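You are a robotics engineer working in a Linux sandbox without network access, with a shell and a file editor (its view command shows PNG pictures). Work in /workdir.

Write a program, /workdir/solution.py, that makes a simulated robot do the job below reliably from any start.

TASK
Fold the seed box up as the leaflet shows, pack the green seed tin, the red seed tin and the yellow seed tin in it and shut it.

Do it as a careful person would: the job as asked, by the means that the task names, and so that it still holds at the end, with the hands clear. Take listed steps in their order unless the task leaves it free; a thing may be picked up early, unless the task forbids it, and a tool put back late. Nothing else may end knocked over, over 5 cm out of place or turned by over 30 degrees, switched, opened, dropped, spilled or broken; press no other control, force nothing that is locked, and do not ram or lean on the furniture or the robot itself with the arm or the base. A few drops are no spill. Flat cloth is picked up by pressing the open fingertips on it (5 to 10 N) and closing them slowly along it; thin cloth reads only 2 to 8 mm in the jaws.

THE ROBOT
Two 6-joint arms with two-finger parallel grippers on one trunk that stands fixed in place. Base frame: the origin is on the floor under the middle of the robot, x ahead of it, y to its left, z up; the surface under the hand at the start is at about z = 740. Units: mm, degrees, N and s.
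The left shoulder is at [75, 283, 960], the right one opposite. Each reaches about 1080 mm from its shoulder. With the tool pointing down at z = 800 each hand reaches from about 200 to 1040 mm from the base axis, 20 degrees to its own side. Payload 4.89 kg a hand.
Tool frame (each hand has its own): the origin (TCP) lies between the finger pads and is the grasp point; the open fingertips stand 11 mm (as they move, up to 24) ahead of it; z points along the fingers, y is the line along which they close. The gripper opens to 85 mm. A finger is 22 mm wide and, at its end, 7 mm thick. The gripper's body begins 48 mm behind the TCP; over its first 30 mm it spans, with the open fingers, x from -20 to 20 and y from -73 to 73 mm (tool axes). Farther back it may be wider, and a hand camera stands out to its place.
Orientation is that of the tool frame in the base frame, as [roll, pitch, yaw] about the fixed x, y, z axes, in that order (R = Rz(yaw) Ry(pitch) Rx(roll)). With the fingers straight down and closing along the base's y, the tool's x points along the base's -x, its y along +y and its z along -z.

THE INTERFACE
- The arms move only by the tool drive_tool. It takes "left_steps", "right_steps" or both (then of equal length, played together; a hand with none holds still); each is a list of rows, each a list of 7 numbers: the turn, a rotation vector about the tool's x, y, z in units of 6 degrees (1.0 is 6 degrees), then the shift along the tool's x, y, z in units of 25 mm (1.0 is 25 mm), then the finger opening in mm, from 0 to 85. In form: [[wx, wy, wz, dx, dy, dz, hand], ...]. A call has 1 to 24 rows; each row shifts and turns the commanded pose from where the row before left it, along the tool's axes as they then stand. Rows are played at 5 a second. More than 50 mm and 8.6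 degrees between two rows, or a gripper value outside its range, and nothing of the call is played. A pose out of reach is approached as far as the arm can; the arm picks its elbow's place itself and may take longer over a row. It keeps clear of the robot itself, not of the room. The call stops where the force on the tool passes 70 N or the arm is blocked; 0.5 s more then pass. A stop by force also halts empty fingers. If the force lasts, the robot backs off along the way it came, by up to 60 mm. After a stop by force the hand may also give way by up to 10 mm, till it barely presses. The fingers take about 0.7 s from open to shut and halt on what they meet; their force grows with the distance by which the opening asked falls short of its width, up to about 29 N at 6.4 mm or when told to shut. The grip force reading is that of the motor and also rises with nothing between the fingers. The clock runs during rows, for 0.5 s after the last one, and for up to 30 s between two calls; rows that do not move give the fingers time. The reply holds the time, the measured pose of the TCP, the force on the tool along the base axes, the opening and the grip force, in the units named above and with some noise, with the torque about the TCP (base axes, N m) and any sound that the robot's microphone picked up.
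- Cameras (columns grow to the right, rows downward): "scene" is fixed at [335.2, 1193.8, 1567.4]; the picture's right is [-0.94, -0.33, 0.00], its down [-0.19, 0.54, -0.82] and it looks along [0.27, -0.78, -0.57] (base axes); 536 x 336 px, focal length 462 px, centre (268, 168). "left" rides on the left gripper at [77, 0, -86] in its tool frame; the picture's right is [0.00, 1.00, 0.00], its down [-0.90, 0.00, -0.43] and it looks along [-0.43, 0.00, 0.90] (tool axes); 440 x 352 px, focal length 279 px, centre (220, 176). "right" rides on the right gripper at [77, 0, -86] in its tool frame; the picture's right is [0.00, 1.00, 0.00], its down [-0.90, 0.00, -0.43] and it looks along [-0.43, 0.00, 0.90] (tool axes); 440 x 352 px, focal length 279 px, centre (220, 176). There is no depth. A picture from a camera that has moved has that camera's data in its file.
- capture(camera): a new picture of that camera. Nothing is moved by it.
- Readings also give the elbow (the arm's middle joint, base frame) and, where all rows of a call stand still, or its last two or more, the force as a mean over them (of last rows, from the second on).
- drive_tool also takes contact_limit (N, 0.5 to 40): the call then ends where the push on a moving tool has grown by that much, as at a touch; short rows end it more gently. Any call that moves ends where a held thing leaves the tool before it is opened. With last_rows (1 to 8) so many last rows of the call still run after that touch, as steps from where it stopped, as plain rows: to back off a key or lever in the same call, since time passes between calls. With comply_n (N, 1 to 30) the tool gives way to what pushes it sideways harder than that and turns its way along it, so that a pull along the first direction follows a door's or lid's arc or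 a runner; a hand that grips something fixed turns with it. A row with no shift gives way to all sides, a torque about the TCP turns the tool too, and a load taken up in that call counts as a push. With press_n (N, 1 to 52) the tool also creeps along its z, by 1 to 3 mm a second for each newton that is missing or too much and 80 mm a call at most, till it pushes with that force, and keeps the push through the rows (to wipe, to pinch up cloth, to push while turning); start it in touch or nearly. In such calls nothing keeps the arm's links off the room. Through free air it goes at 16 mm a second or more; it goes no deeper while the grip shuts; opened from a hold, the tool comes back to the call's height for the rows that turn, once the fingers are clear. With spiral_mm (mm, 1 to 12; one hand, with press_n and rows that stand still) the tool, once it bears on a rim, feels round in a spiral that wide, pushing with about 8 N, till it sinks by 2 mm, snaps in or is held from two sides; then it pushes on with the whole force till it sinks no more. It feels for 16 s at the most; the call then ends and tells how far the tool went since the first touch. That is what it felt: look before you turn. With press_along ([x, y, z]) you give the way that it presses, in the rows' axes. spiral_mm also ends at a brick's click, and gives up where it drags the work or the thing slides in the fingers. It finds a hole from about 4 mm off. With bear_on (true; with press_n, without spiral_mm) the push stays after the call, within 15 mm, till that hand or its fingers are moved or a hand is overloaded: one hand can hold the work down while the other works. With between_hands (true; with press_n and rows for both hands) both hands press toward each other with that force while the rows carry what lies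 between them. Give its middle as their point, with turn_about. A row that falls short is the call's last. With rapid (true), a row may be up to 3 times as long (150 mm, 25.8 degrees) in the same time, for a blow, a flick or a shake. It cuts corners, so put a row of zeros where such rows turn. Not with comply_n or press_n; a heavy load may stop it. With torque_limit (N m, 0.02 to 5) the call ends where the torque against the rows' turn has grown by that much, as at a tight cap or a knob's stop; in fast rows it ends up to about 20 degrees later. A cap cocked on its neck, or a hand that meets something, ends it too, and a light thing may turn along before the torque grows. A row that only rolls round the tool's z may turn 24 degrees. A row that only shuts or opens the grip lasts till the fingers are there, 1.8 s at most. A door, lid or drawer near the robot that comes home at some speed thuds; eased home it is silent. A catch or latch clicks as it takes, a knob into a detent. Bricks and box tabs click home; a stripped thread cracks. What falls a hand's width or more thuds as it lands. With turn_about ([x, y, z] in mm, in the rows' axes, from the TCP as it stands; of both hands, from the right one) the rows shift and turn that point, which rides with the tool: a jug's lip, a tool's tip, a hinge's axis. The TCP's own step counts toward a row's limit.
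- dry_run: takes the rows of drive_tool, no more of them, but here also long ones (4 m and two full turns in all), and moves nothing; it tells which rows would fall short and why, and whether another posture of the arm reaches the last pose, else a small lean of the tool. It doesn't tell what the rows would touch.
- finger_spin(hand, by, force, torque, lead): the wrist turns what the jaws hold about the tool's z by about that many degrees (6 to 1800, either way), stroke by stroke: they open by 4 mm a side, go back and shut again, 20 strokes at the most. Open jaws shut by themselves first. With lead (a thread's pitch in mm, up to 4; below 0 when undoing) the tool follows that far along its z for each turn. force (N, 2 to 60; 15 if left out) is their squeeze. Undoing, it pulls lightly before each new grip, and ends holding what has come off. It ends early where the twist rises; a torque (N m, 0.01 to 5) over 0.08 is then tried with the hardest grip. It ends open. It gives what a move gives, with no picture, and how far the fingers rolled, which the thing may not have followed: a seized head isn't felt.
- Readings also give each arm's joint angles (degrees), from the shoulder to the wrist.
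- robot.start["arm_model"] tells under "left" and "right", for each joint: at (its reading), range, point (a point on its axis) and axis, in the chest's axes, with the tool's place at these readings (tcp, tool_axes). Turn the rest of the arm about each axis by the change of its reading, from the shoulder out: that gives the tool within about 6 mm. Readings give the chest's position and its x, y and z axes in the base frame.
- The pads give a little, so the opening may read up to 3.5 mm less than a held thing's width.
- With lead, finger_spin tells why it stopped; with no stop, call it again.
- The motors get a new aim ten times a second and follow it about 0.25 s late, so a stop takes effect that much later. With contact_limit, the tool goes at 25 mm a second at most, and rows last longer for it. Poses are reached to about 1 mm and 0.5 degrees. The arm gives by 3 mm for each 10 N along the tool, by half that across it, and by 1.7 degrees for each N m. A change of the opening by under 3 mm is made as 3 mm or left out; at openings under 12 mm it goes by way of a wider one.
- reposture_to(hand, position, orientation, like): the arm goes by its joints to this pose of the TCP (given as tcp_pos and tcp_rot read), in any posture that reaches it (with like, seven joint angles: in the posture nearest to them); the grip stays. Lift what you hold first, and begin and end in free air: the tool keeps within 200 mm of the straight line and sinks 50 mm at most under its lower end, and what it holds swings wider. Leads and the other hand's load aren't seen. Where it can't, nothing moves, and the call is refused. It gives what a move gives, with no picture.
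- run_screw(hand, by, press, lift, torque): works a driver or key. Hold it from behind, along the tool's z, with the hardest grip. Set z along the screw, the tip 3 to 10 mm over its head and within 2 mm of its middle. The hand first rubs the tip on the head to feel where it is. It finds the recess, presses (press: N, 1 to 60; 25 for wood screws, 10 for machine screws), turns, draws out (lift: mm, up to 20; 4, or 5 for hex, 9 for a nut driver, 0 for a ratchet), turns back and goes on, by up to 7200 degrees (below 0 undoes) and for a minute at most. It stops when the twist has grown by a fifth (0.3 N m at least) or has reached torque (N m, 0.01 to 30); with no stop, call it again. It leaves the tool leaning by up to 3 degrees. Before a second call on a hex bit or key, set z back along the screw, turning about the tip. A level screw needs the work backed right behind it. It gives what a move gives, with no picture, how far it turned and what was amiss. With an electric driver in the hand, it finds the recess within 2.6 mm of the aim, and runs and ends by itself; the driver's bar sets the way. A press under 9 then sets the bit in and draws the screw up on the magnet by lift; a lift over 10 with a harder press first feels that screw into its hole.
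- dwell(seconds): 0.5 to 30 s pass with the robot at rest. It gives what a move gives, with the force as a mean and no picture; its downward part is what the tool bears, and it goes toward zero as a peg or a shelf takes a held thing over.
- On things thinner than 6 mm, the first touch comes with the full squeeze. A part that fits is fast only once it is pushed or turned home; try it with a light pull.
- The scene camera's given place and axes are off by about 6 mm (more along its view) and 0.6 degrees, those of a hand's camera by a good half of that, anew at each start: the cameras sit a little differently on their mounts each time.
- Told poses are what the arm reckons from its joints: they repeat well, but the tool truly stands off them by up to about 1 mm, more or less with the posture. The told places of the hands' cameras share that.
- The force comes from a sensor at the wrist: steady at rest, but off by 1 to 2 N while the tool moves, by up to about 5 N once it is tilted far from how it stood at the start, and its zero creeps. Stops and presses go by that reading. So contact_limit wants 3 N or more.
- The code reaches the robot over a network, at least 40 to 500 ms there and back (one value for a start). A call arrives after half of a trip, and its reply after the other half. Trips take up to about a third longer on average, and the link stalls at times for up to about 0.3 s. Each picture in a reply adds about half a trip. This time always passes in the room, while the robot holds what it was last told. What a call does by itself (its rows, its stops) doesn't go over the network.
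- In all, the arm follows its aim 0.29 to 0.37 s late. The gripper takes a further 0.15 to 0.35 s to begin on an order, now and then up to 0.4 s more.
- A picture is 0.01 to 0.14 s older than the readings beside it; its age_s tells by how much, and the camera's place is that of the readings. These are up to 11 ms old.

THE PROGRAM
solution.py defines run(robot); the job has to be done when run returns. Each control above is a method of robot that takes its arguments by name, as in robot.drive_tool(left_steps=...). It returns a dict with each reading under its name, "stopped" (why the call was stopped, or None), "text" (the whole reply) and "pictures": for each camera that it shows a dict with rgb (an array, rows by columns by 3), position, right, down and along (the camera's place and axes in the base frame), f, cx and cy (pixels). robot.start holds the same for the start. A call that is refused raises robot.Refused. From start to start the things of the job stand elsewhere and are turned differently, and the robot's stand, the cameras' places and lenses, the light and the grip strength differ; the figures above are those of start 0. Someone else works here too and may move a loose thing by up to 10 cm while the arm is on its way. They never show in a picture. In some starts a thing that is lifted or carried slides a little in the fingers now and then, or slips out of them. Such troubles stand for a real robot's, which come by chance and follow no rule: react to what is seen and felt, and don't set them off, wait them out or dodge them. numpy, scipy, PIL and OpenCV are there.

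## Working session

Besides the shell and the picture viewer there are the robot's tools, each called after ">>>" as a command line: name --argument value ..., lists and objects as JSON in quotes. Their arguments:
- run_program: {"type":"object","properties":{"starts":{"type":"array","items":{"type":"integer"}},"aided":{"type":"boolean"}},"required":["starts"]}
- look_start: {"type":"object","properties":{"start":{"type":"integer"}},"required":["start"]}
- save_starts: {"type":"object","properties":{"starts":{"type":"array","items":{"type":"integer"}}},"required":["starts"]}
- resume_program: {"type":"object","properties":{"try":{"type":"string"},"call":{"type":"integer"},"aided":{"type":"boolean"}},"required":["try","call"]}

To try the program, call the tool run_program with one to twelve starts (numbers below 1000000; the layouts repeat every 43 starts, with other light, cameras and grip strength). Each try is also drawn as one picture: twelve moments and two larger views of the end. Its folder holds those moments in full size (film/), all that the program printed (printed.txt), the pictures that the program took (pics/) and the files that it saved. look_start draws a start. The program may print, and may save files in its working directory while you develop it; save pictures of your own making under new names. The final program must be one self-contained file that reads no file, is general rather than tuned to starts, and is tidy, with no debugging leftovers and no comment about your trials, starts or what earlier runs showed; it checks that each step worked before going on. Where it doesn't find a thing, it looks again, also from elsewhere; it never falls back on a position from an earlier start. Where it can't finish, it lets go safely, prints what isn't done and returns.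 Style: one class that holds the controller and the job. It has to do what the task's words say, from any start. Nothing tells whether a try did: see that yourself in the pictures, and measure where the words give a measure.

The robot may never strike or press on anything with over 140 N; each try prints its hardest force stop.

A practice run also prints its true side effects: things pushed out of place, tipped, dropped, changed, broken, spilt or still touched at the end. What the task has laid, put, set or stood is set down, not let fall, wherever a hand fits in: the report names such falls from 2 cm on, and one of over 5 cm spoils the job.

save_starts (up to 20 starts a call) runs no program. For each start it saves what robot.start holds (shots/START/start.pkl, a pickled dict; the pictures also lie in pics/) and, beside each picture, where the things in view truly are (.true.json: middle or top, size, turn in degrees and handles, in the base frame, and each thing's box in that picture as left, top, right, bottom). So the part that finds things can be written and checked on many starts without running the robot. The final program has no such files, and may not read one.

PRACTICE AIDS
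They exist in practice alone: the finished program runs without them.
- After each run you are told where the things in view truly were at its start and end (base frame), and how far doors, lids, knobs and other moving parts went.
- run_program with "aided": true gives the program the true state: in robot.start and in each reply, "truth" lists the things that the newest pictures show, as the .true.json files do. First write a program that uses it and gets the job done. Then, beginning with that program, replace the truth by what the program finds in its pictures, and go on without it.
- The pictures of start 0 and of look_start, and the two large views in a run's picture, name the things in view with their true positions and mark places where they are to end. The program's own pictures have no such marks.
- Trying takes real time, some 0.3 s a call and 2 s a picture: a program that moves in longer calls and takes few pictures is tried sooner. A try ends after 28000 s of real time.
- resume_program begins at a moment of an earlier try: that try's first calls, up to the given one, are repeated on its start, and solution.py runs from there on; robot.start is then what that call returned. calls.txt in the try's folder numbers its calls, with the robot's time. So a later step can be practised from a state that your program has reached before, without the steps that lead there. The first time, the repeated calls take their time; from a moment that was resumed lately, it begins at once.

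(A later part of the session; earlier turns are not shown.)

```bash
cd /workdir; sed -n 320,610p src/d_job.py; ls tools; cat tools/boxm.py; cat tools/last.sh; cat tools/mont.py
```

```text
        def sweep(angle):
            return self.pose((su * (96.5 - 42 * sin(angle)), -88.3 - 42 * cos(angle), 12), turn)

        self.travel("right", sweep(-45))
        self.go("right", *(sweep(a) for a in np.linspace(-35, 128, 12)))
        self.go("right", *(sweep(a) for a in (100, 72, 45)))
        self.folds[name] = 73
        return self.measure(self.look("right", -110), name, 73) > 45

    def fold_ears(self):
        for flank in FLANKS:
            self.repeat(f"the {flank} back ear doesn't stay folded", self.fold_back_ear, flank)
        self.travel("left", self.pose((0, 100, 110), down(-25)))
        self.pin("left", vec(0, 40, CARD), -25, 35, -110)
        self.clear_tins()
        for flank in FLANKS:
            self.repeat(f"the {flank} front ear doesn't stay folded", self.fold_front_ear, flank)

    @staticmethod
    def on_inner_wall(wall, top, inner):
        """A point on the inner wall's outer face, given the angles of the front wall's three creases."""
        last = wall + top + inner
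        spot = 51 * heading(wall) + 7 * heading(wall + top) + 35 * heading(last) + 1.5 * heading(last - 90)
        return vec(0, -91.6 - spot[1], 1.5 + spot[2])

    def raise_front_wall(self):
        """Lifts the front wall by its free edge and creases it, so that a finger can get under it."""
        touch = (-11, 0)
        if not self.catch_edge("right", vec(0, -199.3, 0), -V, down(yaw=90), touch, 12):
            self.look("right", -110)
            return False
        rise = np.cumsum([0.5, 0.7, 1, 1, 1.5, 1.5] + [2] * 8)
        self.press("right", [self.shifted("right", z * Z) for z in rise], 12, about(Z, self.box[2]) @ V)
        self.go("right", *(self.pose((0, v, z), down(lean, 90), touch=touch)
                           for v, z, lean in ((-180, 34, 0), (-168, 44, 5), (-150, 51, 12))), step=4)
        for angles, inner, step in (((30, 50, 70, 85, 95), 50, 5), ((80, 60, 40, 20), 30, 15)):
            self.go("right", *(self.pose(self.on_inner_wall(a, 20, inner), down(15, 90), touch=touch)
                               for a in angles), step=step)
        self.go("right", self.shifted("right", about(Z, self.box[2]) @ vec(0, -25, 10)))
        self.folds.update({"front wall": 43, "wall top": 5, "inner wall": 15})
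        return self.measure(self.look("right", -130), "front wall", 43) > 28

    def roll_inner_wall(self):
        """Pushes the front wall up, rolls the inner wall over the ears and pinches it into its slots."""
        def astride(z, opening, front=-94.5):
            return self.pose((0, front + max(opening, 12) / 2, z), down(), opening, span=max(opening, 12))

        self.travel("right", self.pose((0, -215, 70), down(8), 60, (0, 37)), height=130)
        self.go("right", *(self.pose(self.on_inner_wall(a, 20, 45), down(8), 60, (0, 37))
                           for a in (20, 35, 50, 65, 80, 92)), step=8)
        self.go("right", *(self.pose(self.on_inner_wall(92, top, inner), down(8), 60, (0, 33))
                           for top, inner in ((35, 55), (50, 60))), step=5)
        self.go("right", *(astride(z, w) for z, w in ((36, 46), (26, 40), (15, 36), (5, 35), (5, 35))), step=4)
        for front in (-96, -101):
            self.go("right", *(astride(5, w, front) for w in (27, 27, 19, 19, 0, 0, 0)))
            if self.opening("right") < 13:
                break
        self.go("right", *[astride(5, 0)] * 3)
        locked = 7 < self.opening("right") < 13
        self.go("right", *[self.pose((0, -86, 12), down(), 40)] * 3, self.pose((0, -86, 95), down(), 40))
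        shut = {"front wall": 90, "wall top": 80, "inner wall": 100, "near side": 90, "far side": 90,
                "near front ear": 90, "far front ear": 90}
        sprung = {"front wall": 50, "wall top": 50, "inner wall": 35}
        self.folds.update(shut if locked else sprung)
        self.folds.update(self.likeliest(self.look("right", -110), [shut, sprung] if locked else [sprung, shut]))
        return self.folds["front wall"] > 80

    def seat_tabs(self):
        self.travel("right", self.pose((0, -87.5, 70), down()))
        seated = self.land("right", self.pose((0, -87.5, 61), down()), 28) and self.fingertip("right")[2] < 56
        self.release("right")
        self.folds.update({"wall top": 90, "inner wall": 90})
        return seated

    def fold_front(self):
        self.repeat("the front wall doesn't rise", self.raise_front_wall)
        self.repeat("the inner wall doesn't lock", self.roll_inner_wall, tries=4)
        self.repeat("the tabs don't go home", self.seat_tabs)

    def fold_wing(self, flank):
        """Folds a wing flat onto the lid and holds it there, after which it stands about square."""
        name = f"{flank} wing"
        arc = self.swing("left", name, 240, 40, 32, 165, down(-20))
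        if arc:
            self.bear_down("left", 15, rows=8 if flank == "near" else 16)
            self.back_off("left", arc, 165, 90)
            self.folds[name] = 94
        return self.measure(self.look("left", 300), name, self.folds[name]) > 80

    def fold_flap(self):
        """Creases the flap only to square: its spring against the inner wall is what keeps the lid shut."""
        arc = self.swing("left", "flap", 0, 42.4, 32, 96, down(yaw=-90))
        if arc:
            self.back_off("left", arc, 96, 40)
            self.folds["flap"] = 47
        return self.measure(self.look("left", 300), "flap", self.folds["flap"]) > 30

    def fold_lid_flaps(self):
        self.travel("right", self.lookout("right", -110))
        self.pin("right", vec(0, 185, CARD), 30, 45, 300)
        for flank in FLANKS:
            self.repeat(f"the {flank} wing doesn't stay folded", self.fold_wing, flank)
        self.repeat("the flap doesn't stay creased", self.fold_flap)

    def lift_lid(self):
        """Takes the lid by its near wing and swings it up with the back wall, then lets it sink back."""
        def swung(angle, opening=0):
            turn = about(U, angle)
            return self.pose(BACK_CREASE + turn @ (vec(-91.5, 235, 12) - BACK_CREASE), turn @ down(-40, -90), opening)

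        self.travel("left", swung(0, 40))
        self.go("left", *[swung(0)] * 3)
        raised = 1.5 < self.opening("left") < 6
        if raised:
            self.go("left", *(swung(a) for a in np.linspace(6, 90, 15)))
            self.call("dwell", seconds=3)
            raised = self.opening("left") > 1.5
            self.go("left", *(swung(a) for a in np.linspace(83, 42, 7)))
        self.go("left", *[self.shifted("left", 0, 40)] * 3)
        self.go("left", self.shifted("left", -80 * self.aims["left"][1][:, 2]))
        if raised:
            self.folds["back wall"] = 35
        return raised

    def fold_back_wall(self):
        self.pin("right", vec(30, 30, CARD), 33, 30, 300)
        self.repeat("the back wall doesn't rise", self.lift_lid)
        self.go("left", self.pose((0, 270, 270), down(-10, -45)), self.pose((0, 370, 230), down(-30)))

    # ---------------------------------------------------------------- packing

    def grasp_pose(self, tin, height, opening):
        turn = down(yaw=wrap(tin.turn - 45, 180) + 45)
        return self.base_pose(vec(*tin.at, self.bench + height), turn, opening, span=TIN[1])

    def lies_packed(self, tin):
        """Whether the tin lies on the floor, clear of the other tins and of the way of the wings and flap."""
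        turn = tin.turn - self.box[2]
        u, v, _ = self.local(vec(*tin.at, 0))
        half_u, half_v = abs(about(Z, turn)[:2, :2]) @ TIN[:2] / 2
        apart = all(self.gap((tin.at, tin.turn, TIN[:2] / 2), self.packed_place(c)) > -3 for c in self.packed)
        return tin.whole and apart and abs(u) + half_u < 90 and -79 < v - half_v and v + half_v < 89

    def packed_place(self, colour):
        u, v, turn = self.packed[colour]
        return self.world((u, v, 0))[:2], self.box[2] + turn, TIN[:2] / 2

    def pack_tin(self, colour):
        tin = self.tins[colour]
        if not self.graspable(tin, tin.at):
            self.slide_tin(colour, to_grasp=True)
            return False
        tin = self.look_at_tin(colour, self.grasp_pose(tin, 90, 85))
        if tin is None or not self.graspable(tin, tin.at):
            return False
        self.go("right", self.grasp_pose(tin, 30, 78))
        if not self.go("right", self.grasp_pose(tin, 5, 78), step=8, contact_limit=6):
            return False
        self.go("right", *[self.grasp_pose(tin, 5, 0)] * 3)
        if abs(self.opening("right") - TIN[1]) > 5:
            self.go("right", *[self.shifted("right", 0, 78)] * 3)
            return False
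        u, v, turn = SLOTS[colour]

        def over(at, height, opening=0):
            return self.pose((u, at, height), down(yaw=turn), opening, span=TIN[1])

        way = [self.grasp_pose(tin, 34, 0), over(-160, 34), over(-160, 70), over(v, 70), over(v, 34)]
        if self.go("right", *way, carrying=True):
            self.go("right", over(v, CARD + 4), step=5, carrying=True, contact_limit=6)
        self.go("right", *[self.shifted("right", 0, 63)] * 3)
        self.travel("right", over(v, 90, 63))
        tin = self.find_tin(self.snap("right"), colour, CARD)
        if tin is None or not self.lies_packed(tin):
            raise self.Failed("tin lost")
        self.packed[colour] = (*self.local(vec(*tin.at, 0))[:2], tin.turn - self.box[2])
        del self.tins[colour]
        return True

    def pack(self):
        self.look("right", -110)
        for colour in COLOURS:
            self.repeat(f"the {colour} tin is not in the box", self.pack_tin, colour, tries=10)

    # ---------------------------------------------------------------- shutting

    @staticmethod
    def on_lid(wall, lid, radius):
        """A point on the lid's outer face, radius from its crease, given the back wall's and lid's angles."""
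        return BACK_CREASE + 51 * heading(wall) + radius * heading(wall + lid) + 1.5 * heading(wall + lid - 90)

    def on_flap(self, lid, flap):
        return self.on_lid(90, lid, 173.2) - 1.5 * heading(lid) + 25 * heading(90 + lid + flap) + 1.5 * heading(lid + flap)

    def span_lid(self, lid, play=0):
        """The open left hand with one finger on the lid and the other behind the back wall."""
        spot = self.on_lid(90, lid, 72)
        lean = -np.degrees(np.arccos(min(0.97, (92.9 + play - spot[1]) / 79)))
        return self.pose(spot, down(lean), 79, (0, -39.5))

    def lower_lid(self):
        """The left hand pushes the lid up and over from behind while the right holds the front wall."""
        self.travel("right", self.pose((0, -87.5, 75), down(42), touch=(0, -6.5)))
        if not self.land("right", self.pose((0, -87.5, 57), down(42), touch=(0, -6.5)), 20):
            return False
        behind = [self.pose(self.on_lid(*spot), down(-55), touch=(0, -7)) for spot in (
            (18, 0, 190), (20, 0, 79), (35, 0, 79), (50, 0, 79), (65, 0, 79), (80, 3, 79), (90, 8, 79), (91, 30, 79))]
        self.go("left", self.pose((0, 370, 190), down(-35)), *behind[:2])
        self.go("left", *behind[2:], step=12)
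        self.go("left", *(self.pose(self.on_lid(91, 30, 79), down(-55), w, (0, -7 - w / 2))
                          for w in (15, 30, 45, 60, 79, 79)))
        self.go("left", *(self.span_lid(*spot) for spot in ((40, 4), (46, 3), (52, 2), (58, 2))), step=5)
        self.release("right")
        self.go("right", self.pose((0, -115, 80), down(42), touch=(0, 6.5)), self.pushing((0, -150, 100)))
        self.anchor("right")
        self.go("left", *(self.span_lid(lid, 0.5) for lid in (64, 70, 73)), step=5)
        return True

    def pushing(self, point):
        return self.pose(point, down(33), touch=(0, 6.5))

    def tuck_flap(self):
        """The right fingertip bends the flap past square and leads it down behind the front wall."""
        self.go("right", *(self.pushing(self.on_flap(70, flap)) for flap in (30, 45, 60, 75)), step=8)
        self.go("right", *(self.pushing(self.on_flap(70, flap) + 5 * V) for flap in (90, 100, 108)), step=4)
        bent = ((72, 107), (75, 106), (78, 104))
        self.drive({"left": [self.span_lid(lid + 3) for lid, _ in bent],
                    "right": [self.pushing(self.on_flap(*angles) + 5 * V) for angles in bent]}, step=4)
        self.drive({"left": [self.span_lid(lid) for lid in (83, 85, 87)],
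                    "right": [self.pushing((0, v, 63.5)) for v in (-76, -77, -78)]}, step=2)
        self.go("right", self.pushing((0, -84, 64)), self.pushing((0, -115, 80)))
        self.go("left", *(self.span_lid(lid) for lid in (89, 92)), step=2)

    def shut_lid(self):
        if self.lower_lid():
            self.tuck_flap()
            self.travel("right", self.pose((0, -62, 85), down(33), touch=(0, -6.5)))
            self.go("right", self.pose((0, -62, 51), down(33), touch=(0, -6.5)), step=4, contact_limit=12)
            back = about(Z, self.box[2]) @ V
            self.go("left", *[self.shifted("left", 4 * back + Z, 85)] * 3, self.shifted("left", 30 * back + 90 * Z, 85))
            self.go("left", self.pose((0, 330, 230), down(-30)))
            self.folds.update({"back wall": 89, "lid": 91, "flap": 88})
        self.travel("right", self.pose((0, -170, 110), down(20)))
        view = self.look("right", -160)
        states = [{"back wall": wall, "lid": lid, "flap": flap} for wall, lid, flap in (
            (89, 91, 88), (87, 82, 90), (76, 57, 55), (62, 40, 52), (50, 20, 48), (35, 0, 48))]
        self.folds.update(self.likeliest(view, states))
        return self.folds["lid"] > 86

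    def shut(self):
        self.look("right", -110)
        self.repeat("the lid doesn't stay shut", self.shut_lid)

    # ---------------------------------------------------------------- the job

    def let_go(self):
        """Takes both hands off the work."""
        for hand in HANDS:
            try:
                self.release(hand)
                self.go(hand, *[self.shifted(hand, 0, min(85, self.opening(hand) + 12))] * 3)
                self.go(hand, self.shifted(hand, -70 * self.aims[hand][1][:, 2]))
            except (self.Failed, self.robot.Refused) as error:
                print(f"The {hand} hand could not draw back: {error}")

    def run(self):
        steps = [("finding the things", self.survey), ("setting the blank out", self.set_out),
                 ("folding the sides", self.fold_sides), ("folding the ears", self.fold_ears),
                 ("folding the front wall", self.fold_front), ("folding the lid's wings and flap", self.fold_lid_flaps),
                 ("raising the back wall", self.fold_back_wall), ("packing the tins", self.pack),
                 ("shutting the lid", self.shut)]
        for index, (_, step) in enumerate(steps):
            try:
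                step()
            except (self.Failed, self.robot.Refused) as error:
                self.let_go()
                print(f"Stopped: {error}. Not done: {', '.join(name for name, _ in steps[index:])}.")
                return
        print("The box is folded, packed and shut.")


def run(robot):
    SeedBoxJob(robot).run()
__pycache__
boxm.py
col.py
comp.py
dev.py
geo.py
last.sh
model.py
mont.py
ortho.py
prims.py
reach.py
vt1.py
import numpy as np
from dev import A, about, rz
# name: parent, pivot (flat), outward direction, outline (flat u,v)
def mir(P,su,sv=1): return [(su*u,sv*v) for u,v in P]
PAN={'base':(None,(0,0),(0,0),[(-96.5,-91.6),(96.5,-91.6),(96.5,91.4),(-96.5,91.4)]),
 'front wall':('base',(0,-91.6),(0,-1),[(-97,-91.6),(97,-91.6),(97,-142.5),(-97,-142.5)]),
 'wall top':('front wall',(0,-142.5),(0,-1),[(-95,-142.5),(95,-142.5),(95,-149.5),(-95,-149.5)]),
 'inner wall':('wall top',(0,-149.5),(0,-1),[(-94.5,-149.5),(94.5,-149.5),(91.5,-199.3),(-91.5,-199.3)]),
 'back wall':('base',(0,91.4),(0,1),[(-97,91.4),(97,91.4),(97,142.4),(-97,142.4)]),
 'lid':('back wall',(0,142.4),(0,1),[(-92,142.4),(92,142.4),(92,315.6),(-92,315.6)]),
 'lid flap':('lid',(0,315.6),(0,1),[(-87.5,315.6),(87.5,315.6),(75,358),(-75,358)])}
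for n,s in (('left',-1),('right',1)):
    PAN[n+' side']=('base',(s*96.5,0),(s,0),mir([(96.5,-88.3),(147.5,-88.3),(147.5,88.3),(96.5,88.3)],s))
    for e,t in (('front',-1),('back',1)):
        PAN[f'{n} {e} ear']=(n+' side',(s*122.8,t*88.3),(0,t),mir([(99.5,88.3),(146,88.3),(146,126),(136,146.3),(99.5,146.3)],s,t))
    PAN[n+' lid wing']=('lid',(s*92,229.2),(s,0),mir([(92,148),(107,157),(120,172),(132,193),(132,291),(92,307)],s))
def fk(ang):
    T={}
    for n,(par,piv,out,_) in PAN.items():
        if par is None: T[n]=(np.eye(3),np.zeros(3)); continue
        R0,t0=T[par]; c=A(*piv,1.5); R=about(np.cross(A(*out,0),A(0,0,1)),ang.get(n,0))
        T[n]=(R0@R,R0@(c-R@c)+t0)
    return T
def true_frame(truth):
    ang={n:x['now'] for n,x in truth.items() if 'now' in x}; T=fk(ang)
    a=[A(0,0)];b=[np.array(truth['seed box']['centre'][:2])]
    for n,x in truth.items():
        if 'pivot' not in x: continue
        p=PAN[n][0]; ok=True
        while p!='base':
            ok&=p in ang; p=PAN[p][0]
        if ok:
            R,t=T[n]; a.append((R@A(*PAN[n][1],1.5)+t)[:2]); b.append(np.array(x['pivot'][:2]))
    a=np.array(a);b=np.array(b); am,bm=a.mean(0),b.mean(0); a=a-am;b=b-bm
    y=np.degrees(np.arctan2((a[:,0]*b[:,1]-a[:,1]*b[:,0]).sum(),(a*b).sum())) if len(a)>2 else truth['seed box']['yaw']
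    o=bm-rz(y)[:2,:2]@am
    return o[0],o[1],y
#!/bin/bash
# head of the last run's print and a montage of its pictures
cd /workdir; R=$(ls -d runs/* | tail -1)
n=$(wc -c < $R/printed.txt); [ $n -gt 3000 ] && head -c $((n-2900)) $R/printed.txt
python3 tools/mont.py tmp/m.png ${1:-3} ${2:-1} $(ls $R/pics/*.png | grep -v /000_ | tail -${3:-9})
import sys
from PIL import Image, ImageDraw
def mont(files, out, cols=3, scale=1.0, label=True):
    ims=[Image.open(f).convert('RGB') for f in files]
    ims=[i.resize((int(i.width*scale),int(i.height*scale)),Image.LANCZOS) for i in ims]
    w=max(i.width for i in ims);h=max(i.height for i in ims)
    rows=(len(ims)+cols-1)//cols
    M=Image.new('RGB',(w*cols,h*rows))
    for k,i in enumerate(ims):
        if label: ImageDraw.Draw(i).text((3,3),'/'.join(files[k].split('/')[-3:]),fill=(255,255,0))
        M.paste(i,((k%cols)*w,(k//cols)*h))
    M.save(out)
if __name__=='__main__':
    mont(sys.argv[4:],sys.argv[1],int(sys.argv[2]),float(sys.argv[3]))
```

```bash
cd /workdir; cat tools/dev.py; cat tools/model.py; ls runs/027*; cat runs/027*/calls.txt | tail -20; cat tmp/lay.json | head -c 2500
```

```text
import numpy as np, time
from scipy.spatial.transform import Rotation as Rot
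np.set_printoptions(precision=1,suppress=True,linewidth=200)
A=lambda *a: np.array(a,float)
def unit(v): v=np.array(v,float); return v/np.linalg.norm(v)
def rpy(r): return Rot.from_euler('xyz',r,degrees=True).as_matrix()
def about(ax,deg): return Rot.from_rotvec(unit(ax)*np.radians(deg)).as_matrix()
rx=lambda a:about([1,0,0],a); ry=lambda a:about([0,1,0],a); rz=lambda a:about([0,0,1],a)
D=np.diag([-1.,1,-1])
def tipz(w): return 11.4+np.sqrt(57.5**2-(37-(85.4-w)/2)**2)-44
HANDS=('left','right')
class Dev:
    def __init__(s,robot):
        s.r=robot; s.now=robot.start
        s.aim={h:s.pose(h) for h in HANDS}
        s.g={h:(85 if s.now[h+'_grip_width']>83 else 0 if s.now[h+'_grip_width']<4 else s.now[h+'_grip_width']) for h in HANDS}
        s.o=A(0,0,740); s.B=np.eye(3); s.truth={}; s.t0=time.time()
        s.take(s.now)
    def take(s,r):
        if 'left_tcp_pos' in r: s.now=r
        if r.get('truth'):
            t=r['truth']; t=t['things'] if isinstance(t,dict) else t
            s.truth={x['name'].replace('seed box ',''):x for x in t}
            s.tins=[x for x in t if x['name']=='seed tin']
        return r
    def frame(s,x,y,yaw,z=740): s.o=A(x,y,z); s.B=rz(yaw)
    def pose(s,h): return np.array(s.now[h+'_tcp_pos'],float),rpy(s.now[h+'_tcp_rot'])
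    def tip(s,h):
        p,R=s.pose(h); return s.B.T@(p+R[:,2]*tipz(s.now[h+'_grip_width'])-s.o)
    def force(s,h): return s.B.T@np.array(s.now[h+'_contact_force'])
    def W(s,p,R,g=0):
        R=s.B@R; return s.o+s.B@np.array(p,float)-R[:,2]*tipz(g),R,g
    def rows(s,h,pts,n_each):
        p0,R0=s.aim[h]; rows=[]
        for (p,R,g),n in zip(pts,n_each):
            rv=Rot.from_matrix(R0.T@R).as_rotvec(); Rc=R0
            for k in range(n):
                rows.append([*(np.degrees(rv)/n/6),*(Rc.T@(p-p0)/n/25),float(g)])
                Rc=Rc@Rot.from_rotvec(rv/n).as_matrix()
            p0,R0=p,R
        return [[float(x) for x in r] for r in rows]
    def path(s,step=40,turn=8,tag='',quiet=False,**kw):
        P={h:kw.pop(h) for h in HANDS if h in kw}
        if 'along' in kw: kw['press_along']=[float(x) for x in s.aim[next(iter(P))][1].T@s.B@unit(kw.pop('along'))]
        P={h:(v if isinstance(v,list) else [v]) for h,v in P.items()}
        m=len(next(iter(P.values()))); ns=[1]*m
        for h,pts in P.items():
            p0,R0=s.aim[h]
            for k,(p,R,g) in enumerate(pts):
                ns[k]=max(ns[k],int(np.ceil(max(np.linalg.norm(p-p0)/step,np.degrees(Rot.from_matrix(R0.T@R).magnitude())/turn)-1e-6)))
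                p0,R0=p,R
        rows={h:s.rows(h,pts,ns) for h,pts in P.items()}
        for k in range(0,sum(ns),24):
            r=s.take(s.r.drive_tool(**{h+'_steps':v[k:k+24] for h,v in rows.items()},**kw))
            if r['stopped']: break
        for h,pts in P.items():
            s.g[h]=pts[-1][2]
            if r['stopped'] or 'press_n' in kw or 'comply_n' in kw or 'out of reach' in r['text']: s.aim[h]=s.pose(h)
            else: s.aim[h]=pts[-1][:2]
        if not quiet: s.log(tag,list(P))
        extra=[l for l in r['text'].split('\n') if not l.startswith(('clock','left_','right_','chest','stops so','left joints','right joints'))]
        if extra: print('   >>',[e[:90] for e in extra])
        return r
    def log(s,tag,hands=HANDS):
        out=f"{s.now['clock']:6.1f} {tag}"
        for h in HANDS:
            if h in hands:
                e=s.B.T@(s.pose(h)[0]-s.aim[h][0])
                out+=f" |{h[0]} tip{s.tip(h)} err{e} F{s.force(h)} w{s.now[h+'_grip_width']}"
            else: out+=f" |{h[0]} F{s.force(h)}"
        print(out+' '+s.ang(s.watch))
    watch=()
    def ang(s,names):
        ab=lambda n:''.join(w[0] for w in n.split()).upper()
        b=s.truth.get('seed box')
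        return (f"{b['centre']} {b['yaw']} t{b['tilt']} " if b and names else '')+' '.join(f"{ab(n)}={x['now']:.1f}" for n,x in sorted(s.truth.items()) if 'now' in x and ab(n) in names)
    def angles(s):
        b=s.truth.get('seed box')
        ab=lambda n:''.join(w[0] for w in n.split()).upper()
        print('      ',(b['centre'],b['yaw'],b['tilt']) if b else '',' '.join(f"{ab(n)}={x['now']:.0f}" for n,x in sorted(s.truth.items()) if 'now' in x))
    def cap(s,c):
        r=s.take(s.r.capture(camera=c)); s.angles(); return r['pictures'][c]
    def dwell(s,t): s.take(s.r.dwell(seconds=t))
import numpy as np
from dev import *
def arm(h,p,R):
    """returns dict of joint points, reach margin, joint angles"""
    sg=1 if h=='left' else -1
    S=A(60,420*sg,960); w2=p-242*R[:,2]
    d=w2[:2]-S[:2]; r=np.hypot(*d)
    a=np.arctan2(d[1],d[0])+sg*np.arcsin(min(1,134/r))
    f=A(np.cos(a),np.sin(a),0); n=A(-np.sin(a),np.cos(a),0)
    d5=unit(np.cross(R[:,2],n))
    w1=w2-100*d5; w1b=w1+sg*127*n
    q=A((w1-S)@f,w1[2]-S[2]); L=np.hypot(*q)
    c=np.clip((425**2+L*L-392.2**2)/(2*425*L),-1,1); e=np.arctan2(q[1],q[0])+np.arccos(c)
    E=S+425*(np.cos(e)*f+np.sin(e)*A(0,0,1))
    j6=np.degrees(np.arctan2(-R[:,1]@d5*-1,-R[:,0]@d5))
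    return dict(S=S,E=E,w1b=w1b,w1=w1,w2=w2,n=n*sg,d5=d5,margin=817.2-L,j6=j6,j5=np.degrees(np.arccos(R[:,2]@n)))
def seg(a,b,r,k=None):
    k=k or int(np.linalg.norm(b-a)/(r*0.7))+2
    return [np.r_[a+(b-a)*t,r] for t in np.linspace(0,1,k)]
def hand_local(w):
    t=tipz(w); s=[]; yr=37-(85.4-w)/2; dz=t-11.4
    phi=np.radians(46*(85-w)/85)
    for sy in (1,-1):
        y0=w/2
        for x in (-7.7,0,7.7): s+=seg(A(x,sy*(y0+3.3),t-3.3),A(x,sy*(y0+3.3),t-37),3.3)
        s+=seg(A(0,sy*(y0+7),t-11),A(0,sy*(y0+7),t-37),6)
        fj=A(0,sy*(13.2+yr),t-44.5); fo=A(0,sy*(31.2+yr),t-51)
        dj=A(0,sy*(30.6+31.5*np.cos(phi)+3.7*np.sin(phi)),-83+31.5*np.sin(phi)-3.7*np.cos(phi))
        for x in (-13,13): s+=seg(fj+A(x,0,0),A(x,sy*13.2,-77),6.5)
        for x in (-7,7): s+=seg(fj+A(x,0,0),fo+A(x,0,0),7)+seg(fo+A(x,0,0),dj+A(x,0,0),7)+seg(dj+A(x,0,0),A(x,sy*30,-83),8)
    s+=seg(A(0,0,-100),A(0,0,-200),40)
    s+=[A(-38,0,-88,20),A(-38,0,-105,20),A(83,0,-98,23),A(55,0,-115,12)]
    return np.array(s)
def spheres(h,p,R,w):
    L=hand_local(w); G=np.c_[L[:,:3]@R.T+p,L[:,3]]
    a=arm(h,p,R); z=R[:,2]
    s=seg(a['w2']+45*z,a['w2']-15*z,44)+seg(a['w2'],a['w1']-15*a['d5'],44)+seg(a['w1'],a['w1b']+15*a['n'],44)+seg(a['w1b'],a['E'],45)+seg(a['E'],a['E']-135*a['n'],62)+seg(a['E']-135*a['n'],a['S']-135*a['n'],58)
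    return G,np.array(s),a
def gap(a,b): return (np.linalg.norm(a[:,None,:3]-b[None,:,:3],axis=2)-a[:,None,3]-b[None,:,3]).min()
def check(l,r):
    Gl,Al,al=spheres('left',*l); Gr,Ar,ar=spheres('right',*r)
    return dict(gap=gap(np.r_[Gl,Al],np.r_[Gr,Ar]),ml=al['margin'],mr=ar['margin'],jl=al['j6'],jr=ar['j6'],low=min((Al[:,2]-Al[:,3]).min(),(Ar[:,2]-Ar[:,3]).min())-740)
if __name__=='__main__':
    for h,p,R in (('left',A(590.9,343.9,1075.4),D),('right',A(659.1,-238.4,971.9),D),('left',A(900.2,150.1,959.1),ry(-30)@D),('right',A(795,69.7,820),ry(10)@D),('right',A(930.2,5.7,986.9),ry(-20.8)@D),('right',A(773.2,110,819.1),ry(9.2)@D)):
        print(arm(h,p,R))
calls.txt
film
film.png
pics
printed.txt
solution.py
164 347.9 s drive_tool
165 348.0 s capture
166 349.1 s drive_tool
167 351.9 s drive_tool
168 353.9 s drive_tool
169 354.0 s capture
170 355.9 s drive_tool
171 359.7 s drive_tool
172 361.2 s drive_tool
173 361.4 s capture
174 363.4 s drive_tool
175 364.9 s drive_tool
176 367.3 s drive_tool
177 370.1 s drive_tool
178 372.3 s drive_tool
179 372.4 s capture
180 378.2 s dwell
181 378.3 s capture
182 399.0 s dwell
183 399.1 s capture
{"0": {"front": 550, "end": -398, "box": [777.0, 216.0, -2.582177686945013], "things": [["seed tin", 653.0, -119.0, -137.0, [84.0, 54.0, 19.0]], ["seed tin", 802.0, -133.0, 127.0, [84.0, 54.0, 19.0]], ["seed tin", 955.0, -119.0, -72.0, [84.0, 54.0, 19.0]]]}, "1": {"front": 502, "end": -352, "box": [686.0, 198.0, 2.2754564382542033], "things": [["seed tin", 597.0, -169.0, -56.0, [84.0, 54.0, 19.0]], ["seed tin", 771.0, -71.0, 146.0, [84.0, 54.0, 19.0]], ["seed tin", 874.0, -109.0, 87.0, [84.0, 54.0, 19.0]]]}, "2": {"front": 600, "end": -390, "box": [824.0, 218.0, 12.650325617114287], "things": [["seed tin", 682.0, -64.0, 140.0, [84.0, 54.0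, 19.0]], ["seed tin", 818.0, -199.0, 114.0, [84.0, 54.0, 19.0]], ["seed tin", 1012.0, -67.0, 151.0, [84.0, 54.0, 19.0]]]}, "3": {"front": 506, "end": -400, "box": [743.0, 218.0, 12.421253408938279], "things": [["seed tin", 639.0, -25.0, 3.0, [84.0, 54.0, 19.0]], ["seed tin", 740.0, -133.0, -123.0, [84.0, 54.0, 19.0]], ["seed tin", 859.0, -180.0, 107.0, [84.0, 54.0, 19.0]]]}, "4": {"front": 594, "end": -358, "box": [773.0, 283.0, 12.200468727380784], "things": [["seed tin", 699.0, -137.0, -146.0, [84.0, 54.0, 19.0]], ["seed tin", 729.0, -10.0, -55.0, [84.0, 54.0, 19.0]], ["seed tin", 864.0, -192.0, -153.0, [84.0, 54.0, 19.0]]]}, "5": {"front": 648, "end": -448, "box": [829.0, 102.0, 23.066114958936957], "things": [["seed tin", 751.0, -225.0, -167.0, [84.0, 54.0, 19.0]], ["seed tin", 715.0, -110.0, 125.0, [84.0, 54.0, 19.0]], ["seed tin", 956.0, -222.0, -109.0, [84.0, 54.0, 19.0]]]}, "6": {"front": 498, "end": -454, "box": [669.0, 110.0, 19.67645868138719], "things": [["seed tin", 596.0, -236.0, 80.0, [84.0, 54.0, 19.0]], ["seed tin", 767.0, -185.0, -127.0, [84.0, 54.0, 19.0]], ["seed tin", 908.0, -241.0, 93.0, [84.0, 54.0, 19.0]]]}, "7": {"front": 550, "end": -502, "box": [803.0, 146.0, 27.69388597373863], "things": [["seed tin", 893.0, -138.0, -9.0, [84.0, 54.0, 19.0]], ["seed tin", 677.0, -127.0, -131.0, [84.0, 54.0, 19.0]], ["seed tin", 838.0, -261.0, 142.0, [84.0, 54.0, 19.0]]]}, "8": {"front": 500, "end": -504, "box": [655.0, 139.0, 1.2761800436674293], "things": [["seed tin", 670.0, -135.0, 27.0, [84.0, 54.0, 19.0]], ["seed tin", 701.0, -291.0, -123.0, [84.0, 54.0, 19.0]], ["seed tin", 961.0, -141.0, 93.0, [84.0, 54.0, 19.0]]]}, "9": {"front": 602, "end": -458, "box": [815.0, 207.0, 4.115926658744953], "things": [["seed tin", 741.0, -161.0, -73.0, [84.0, 54.0, 19.0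]], ["seed tin", 911.0, -59.0, -89.0, [84.0, 54.0, 19
```

View /workdir/start0/pics/000_scene.png

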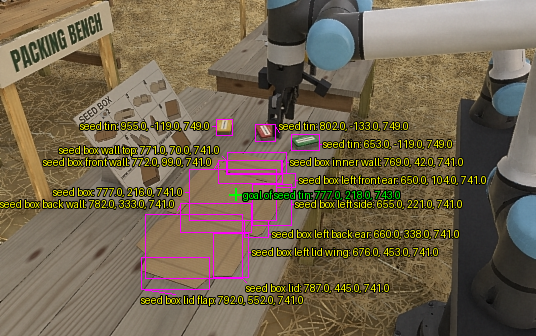

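```bash
cd /workdir; ls tmp | head -80; ls exp; ls runs
```

```text
c1.py
lay.json
m.png
m2.png
poses.json
e1.py
e10.py
e11.py
e12.py
e13.py
e14.py
e15.py
e16.py
e17.py
e2.py
e3.py
e4.py
e5.py
e6.py
e7.py
e8.py
e9.py
002_start0
003_start0
004_start10
005_start10
006_start10
007_start10
008_start10
009_start10
010_start10
011_start10
012_start10
013_start10
014_start10
015_start10
016_start10
017_start10
018_start10
019_start10
020_start10
021_start10
022_start10
023_start10
024_start10
025_start10
026_start10
027_start10
```

```bash
cd /workdir; ls runs/002_start0/pics runs/003_start0/pics runs/004_start10/pics; cat exp/e1.py exp/e2.py; ls runs/002_start0 pics
```

```text
runs/002_start0/pics:
000_left.json
000_left.png
000_right.json
000_right.png
000_scene.json
000_scene.png
002_left.json
002_left.png
004_left.json
004_left.png
007_left.json
007_left.png
009_left.json
009_left.png
012_left.json
012_left.png
013_scene.json
013_scene.png

runs/003_start0/pics:
000_left.json
000_left.png
000_right.json
000_right.png
000_scene.json
000_scene.png
004_right.json
004_right.png
006_right.json
006_right.png
008_right.json
008_right.png
010_right.json
010_right.png
013_right.json
013_right.png
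015_right.json
015_right.png
017_right.json
017_right.png
020_right.json
020_right.png
022_right.json
022_right.png
024_right.json
024_right.png
026_right.json
026_right.png
029_right.json
029_right.png
033_left.json
033_left.png
035_left.json
035_left.png

runs/004_start10/pics:
000_left.json
000_left.png
000_right.json
000_right.png
000_scene.json
000_scene.png
002_left.json
002_left.png
006_left.json
006_left.png
008_left.json
008_left.png
012_left.json
012_left.png
013_scene.json
013_scene.png
026_scene.json
026_scene.png
027_right.json
027_right.png
import sys; sys.path.insert(0,'/workdir/tools')
from dev import *
def run(robot):
    d=Dev(robot); W=d.W
    d.frame(707,12,0)
    # look at the right gripper with the left camera
    d.path(right=W([-80,-60,150],D,85),left=W([-80,250,200],rx(-50)@rz(-90)@D,85))
    d.cap('left')
    d.path(right=W([-80,-60,150],D,0)); d.dwell(1); d.cap('left')
    d.path(right=W([-80,-60,150],rz(90)@D,0)); d.cap('left')
    d.path(right=W([-80,-60,150],rz(90)@D,85)); d.dwell(1); d.cap('left')
    d.cap('scene')
    RL=rx(-25)@D
    d.path(right=W([-165,-20,30],D,0),left=W([20,50,40],RL,0)); d.dwell(1)
    d.path(left=W([20,50,-5],RL,0),contact_limit=5,step=5,tag='touch')
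    d.dwell(1); d.log('dwell')
    p,R=d.aim['left']
    d.path(left=(p-A(0,0,3),R,0),tag='3 down')
    d.path(left=(p-A(0,0,3),R,0),tag='stay')
    d.path(left=(p-A(0,0,3),R,0),tag='stay')
    d.path(left=(p-A(0,0,5),R,0),tag='2 down')
    d.path(right=W([-165,-20,-5],D,0),contact_limit=4,step=5,tag='touch')
    d.dwell(1); d.log('dwell')
    d.cap('scene'); d.cap('right')
    print(time.time()-d.t0)
import sys; sys.path.insert(0,'/workdir/tools')
from dev import *
def run(robot):
    d=Dev(robot); W=d.W; d.watch=('LS',)
    d.frame(707,12,-0.3)
    RL=rx(-25)@D
    d.path(left=[W([20,50,2.5],RL,0)]*10,press_n=45,along=[0,0,-1],bear_on=True,tag='hold')
    d.path(right=W([-160,-20,-0.5],D,0),tag='ready')
    d.cap('right')
    d.path(right=[W([-160,-20,-0.5],D,0)]*5,press_n=20,along=[1,0,0],tag='edge')
    t=d.tip('right'); c=t[0]+51
    for a0,a1 in ((0,6),(6,12),(12,20),(20,30),(30,40)):
        t=d.tip('right'); r=np.radians
        pts=[W(t+51*A(np.cos(r(a0))-np.cos(r(a)),0,np.sin(r(a))-np.sin(r(a0))),D,0) for a in np.linspace(a0,a1,4)[1:]]
        m=r(a1)
        d.path(right=pts,press_n=20,along=[np.cos(m),0,-np.sin(m)],tag=f'lift {a1}')
        if d.truth['left side']['now']<a1/2: return
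    d.path(right=W(d.tip('right')+A(-20,0,0),D,0),tag='off')
    d.dwell(3); d.log('wait',())
    d.path(right=W([-165,-20,3],D,0),tag='low')
    d.frame(*d.truth['seed box']['centre'][:2],0)
    for u,z in ((-150,8),(-140,15),(-125,22),(-109,30),(-95,30),(-85,28),(-75,22)):
        d.path(right=[W([u,-20,z],D,0)]*4,step=4,tag=f'push {u}')
        if u>-130:
            d.path(right=W([-160,-20,z],D,0),step=10,tag='  back')
    d.dwell(10); d.log('wait',())
    d.cap('right')
    print(time.time()-d.t0)
pics:

runs/002_start0:
calls.txt
film
film.png
pics
printed.txt
solution.py
```

```bash
cd /workdir; python3 tools/mont.py tmp/m.png 3 1 runs/002_start0/pics/00[2479]_left.png runs/002_start0/pics/012_left.png runs/002_start0/pics/013_scene.png; sed -n 1,40p runs/002_start0/solution.py
```

```text
import numpy as np
from scipy.spatial.transform import Rotation as Rot
from PIL import Image

def rot(rpy): return Rot.from_euler('xyz',rpy,degrees=True).as_matrix()
class J:
    def __init__(s,robot):
        s.r=robot; s.last=robot.start
    def pose(s,h): return np.array(s.last[h+'_tcp_pos']),rot(s.last[h+'_tcp_rot'])
    def go(s,h,p,R,g=85):
        p0,R0=s.pose(h); p=np.array(p,float)
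        rv=Rot.from_matrix(R0.T@R).as_rotvec()
        n=int(max(np.linalg.norm(p-p0)/40,np.degrees(np.linalg.norm(rv))/8))+1
        rows=[];Rc=R0
        for k in range(n):
            rows.append(list(np.degrees(rv)/n/6)+list(Rc.T@(p-p0)/n/25)+[g])
            Rc=Rc@Rot.from_rotvec(rv/n).as_matrix()
        for k in range(0,n,24):
            s.last=s.r.drive_tool(**{h+'_steps':rows[k:k+24]})
        print(s.last['text'], list(s.last['pictures']))
def run(robot):
    j=J(robot)
    D=rot([180,0,180])
    def ry(a): return Rot.from_euler('y',a,degrees=True).as_matrix()
    j.go('left',[800,230,1000],ry(-30)@D)
    r=robot.capture(camera='left'); print(r['text'])
    j.go('left',[900,300,960],ry(-30)@D)
    r=robot.capture(camera='left')
    j.go('left',[900,150,960],ry(-30)@D)
    r=robot.capture(camera='left')
    j.go('left',[780,150,900],ry(25)@D)
    r=robot.capture(camera='left')
    j.go('left',[780,450,900],ry(25)@D)
    r=robot.capture(camera='left')
    r=robot.capture(camera='scene')
    print(r.get('truth'))
    import os; print(os.getcwd(), os.listdir('.'), dir(robot))
```

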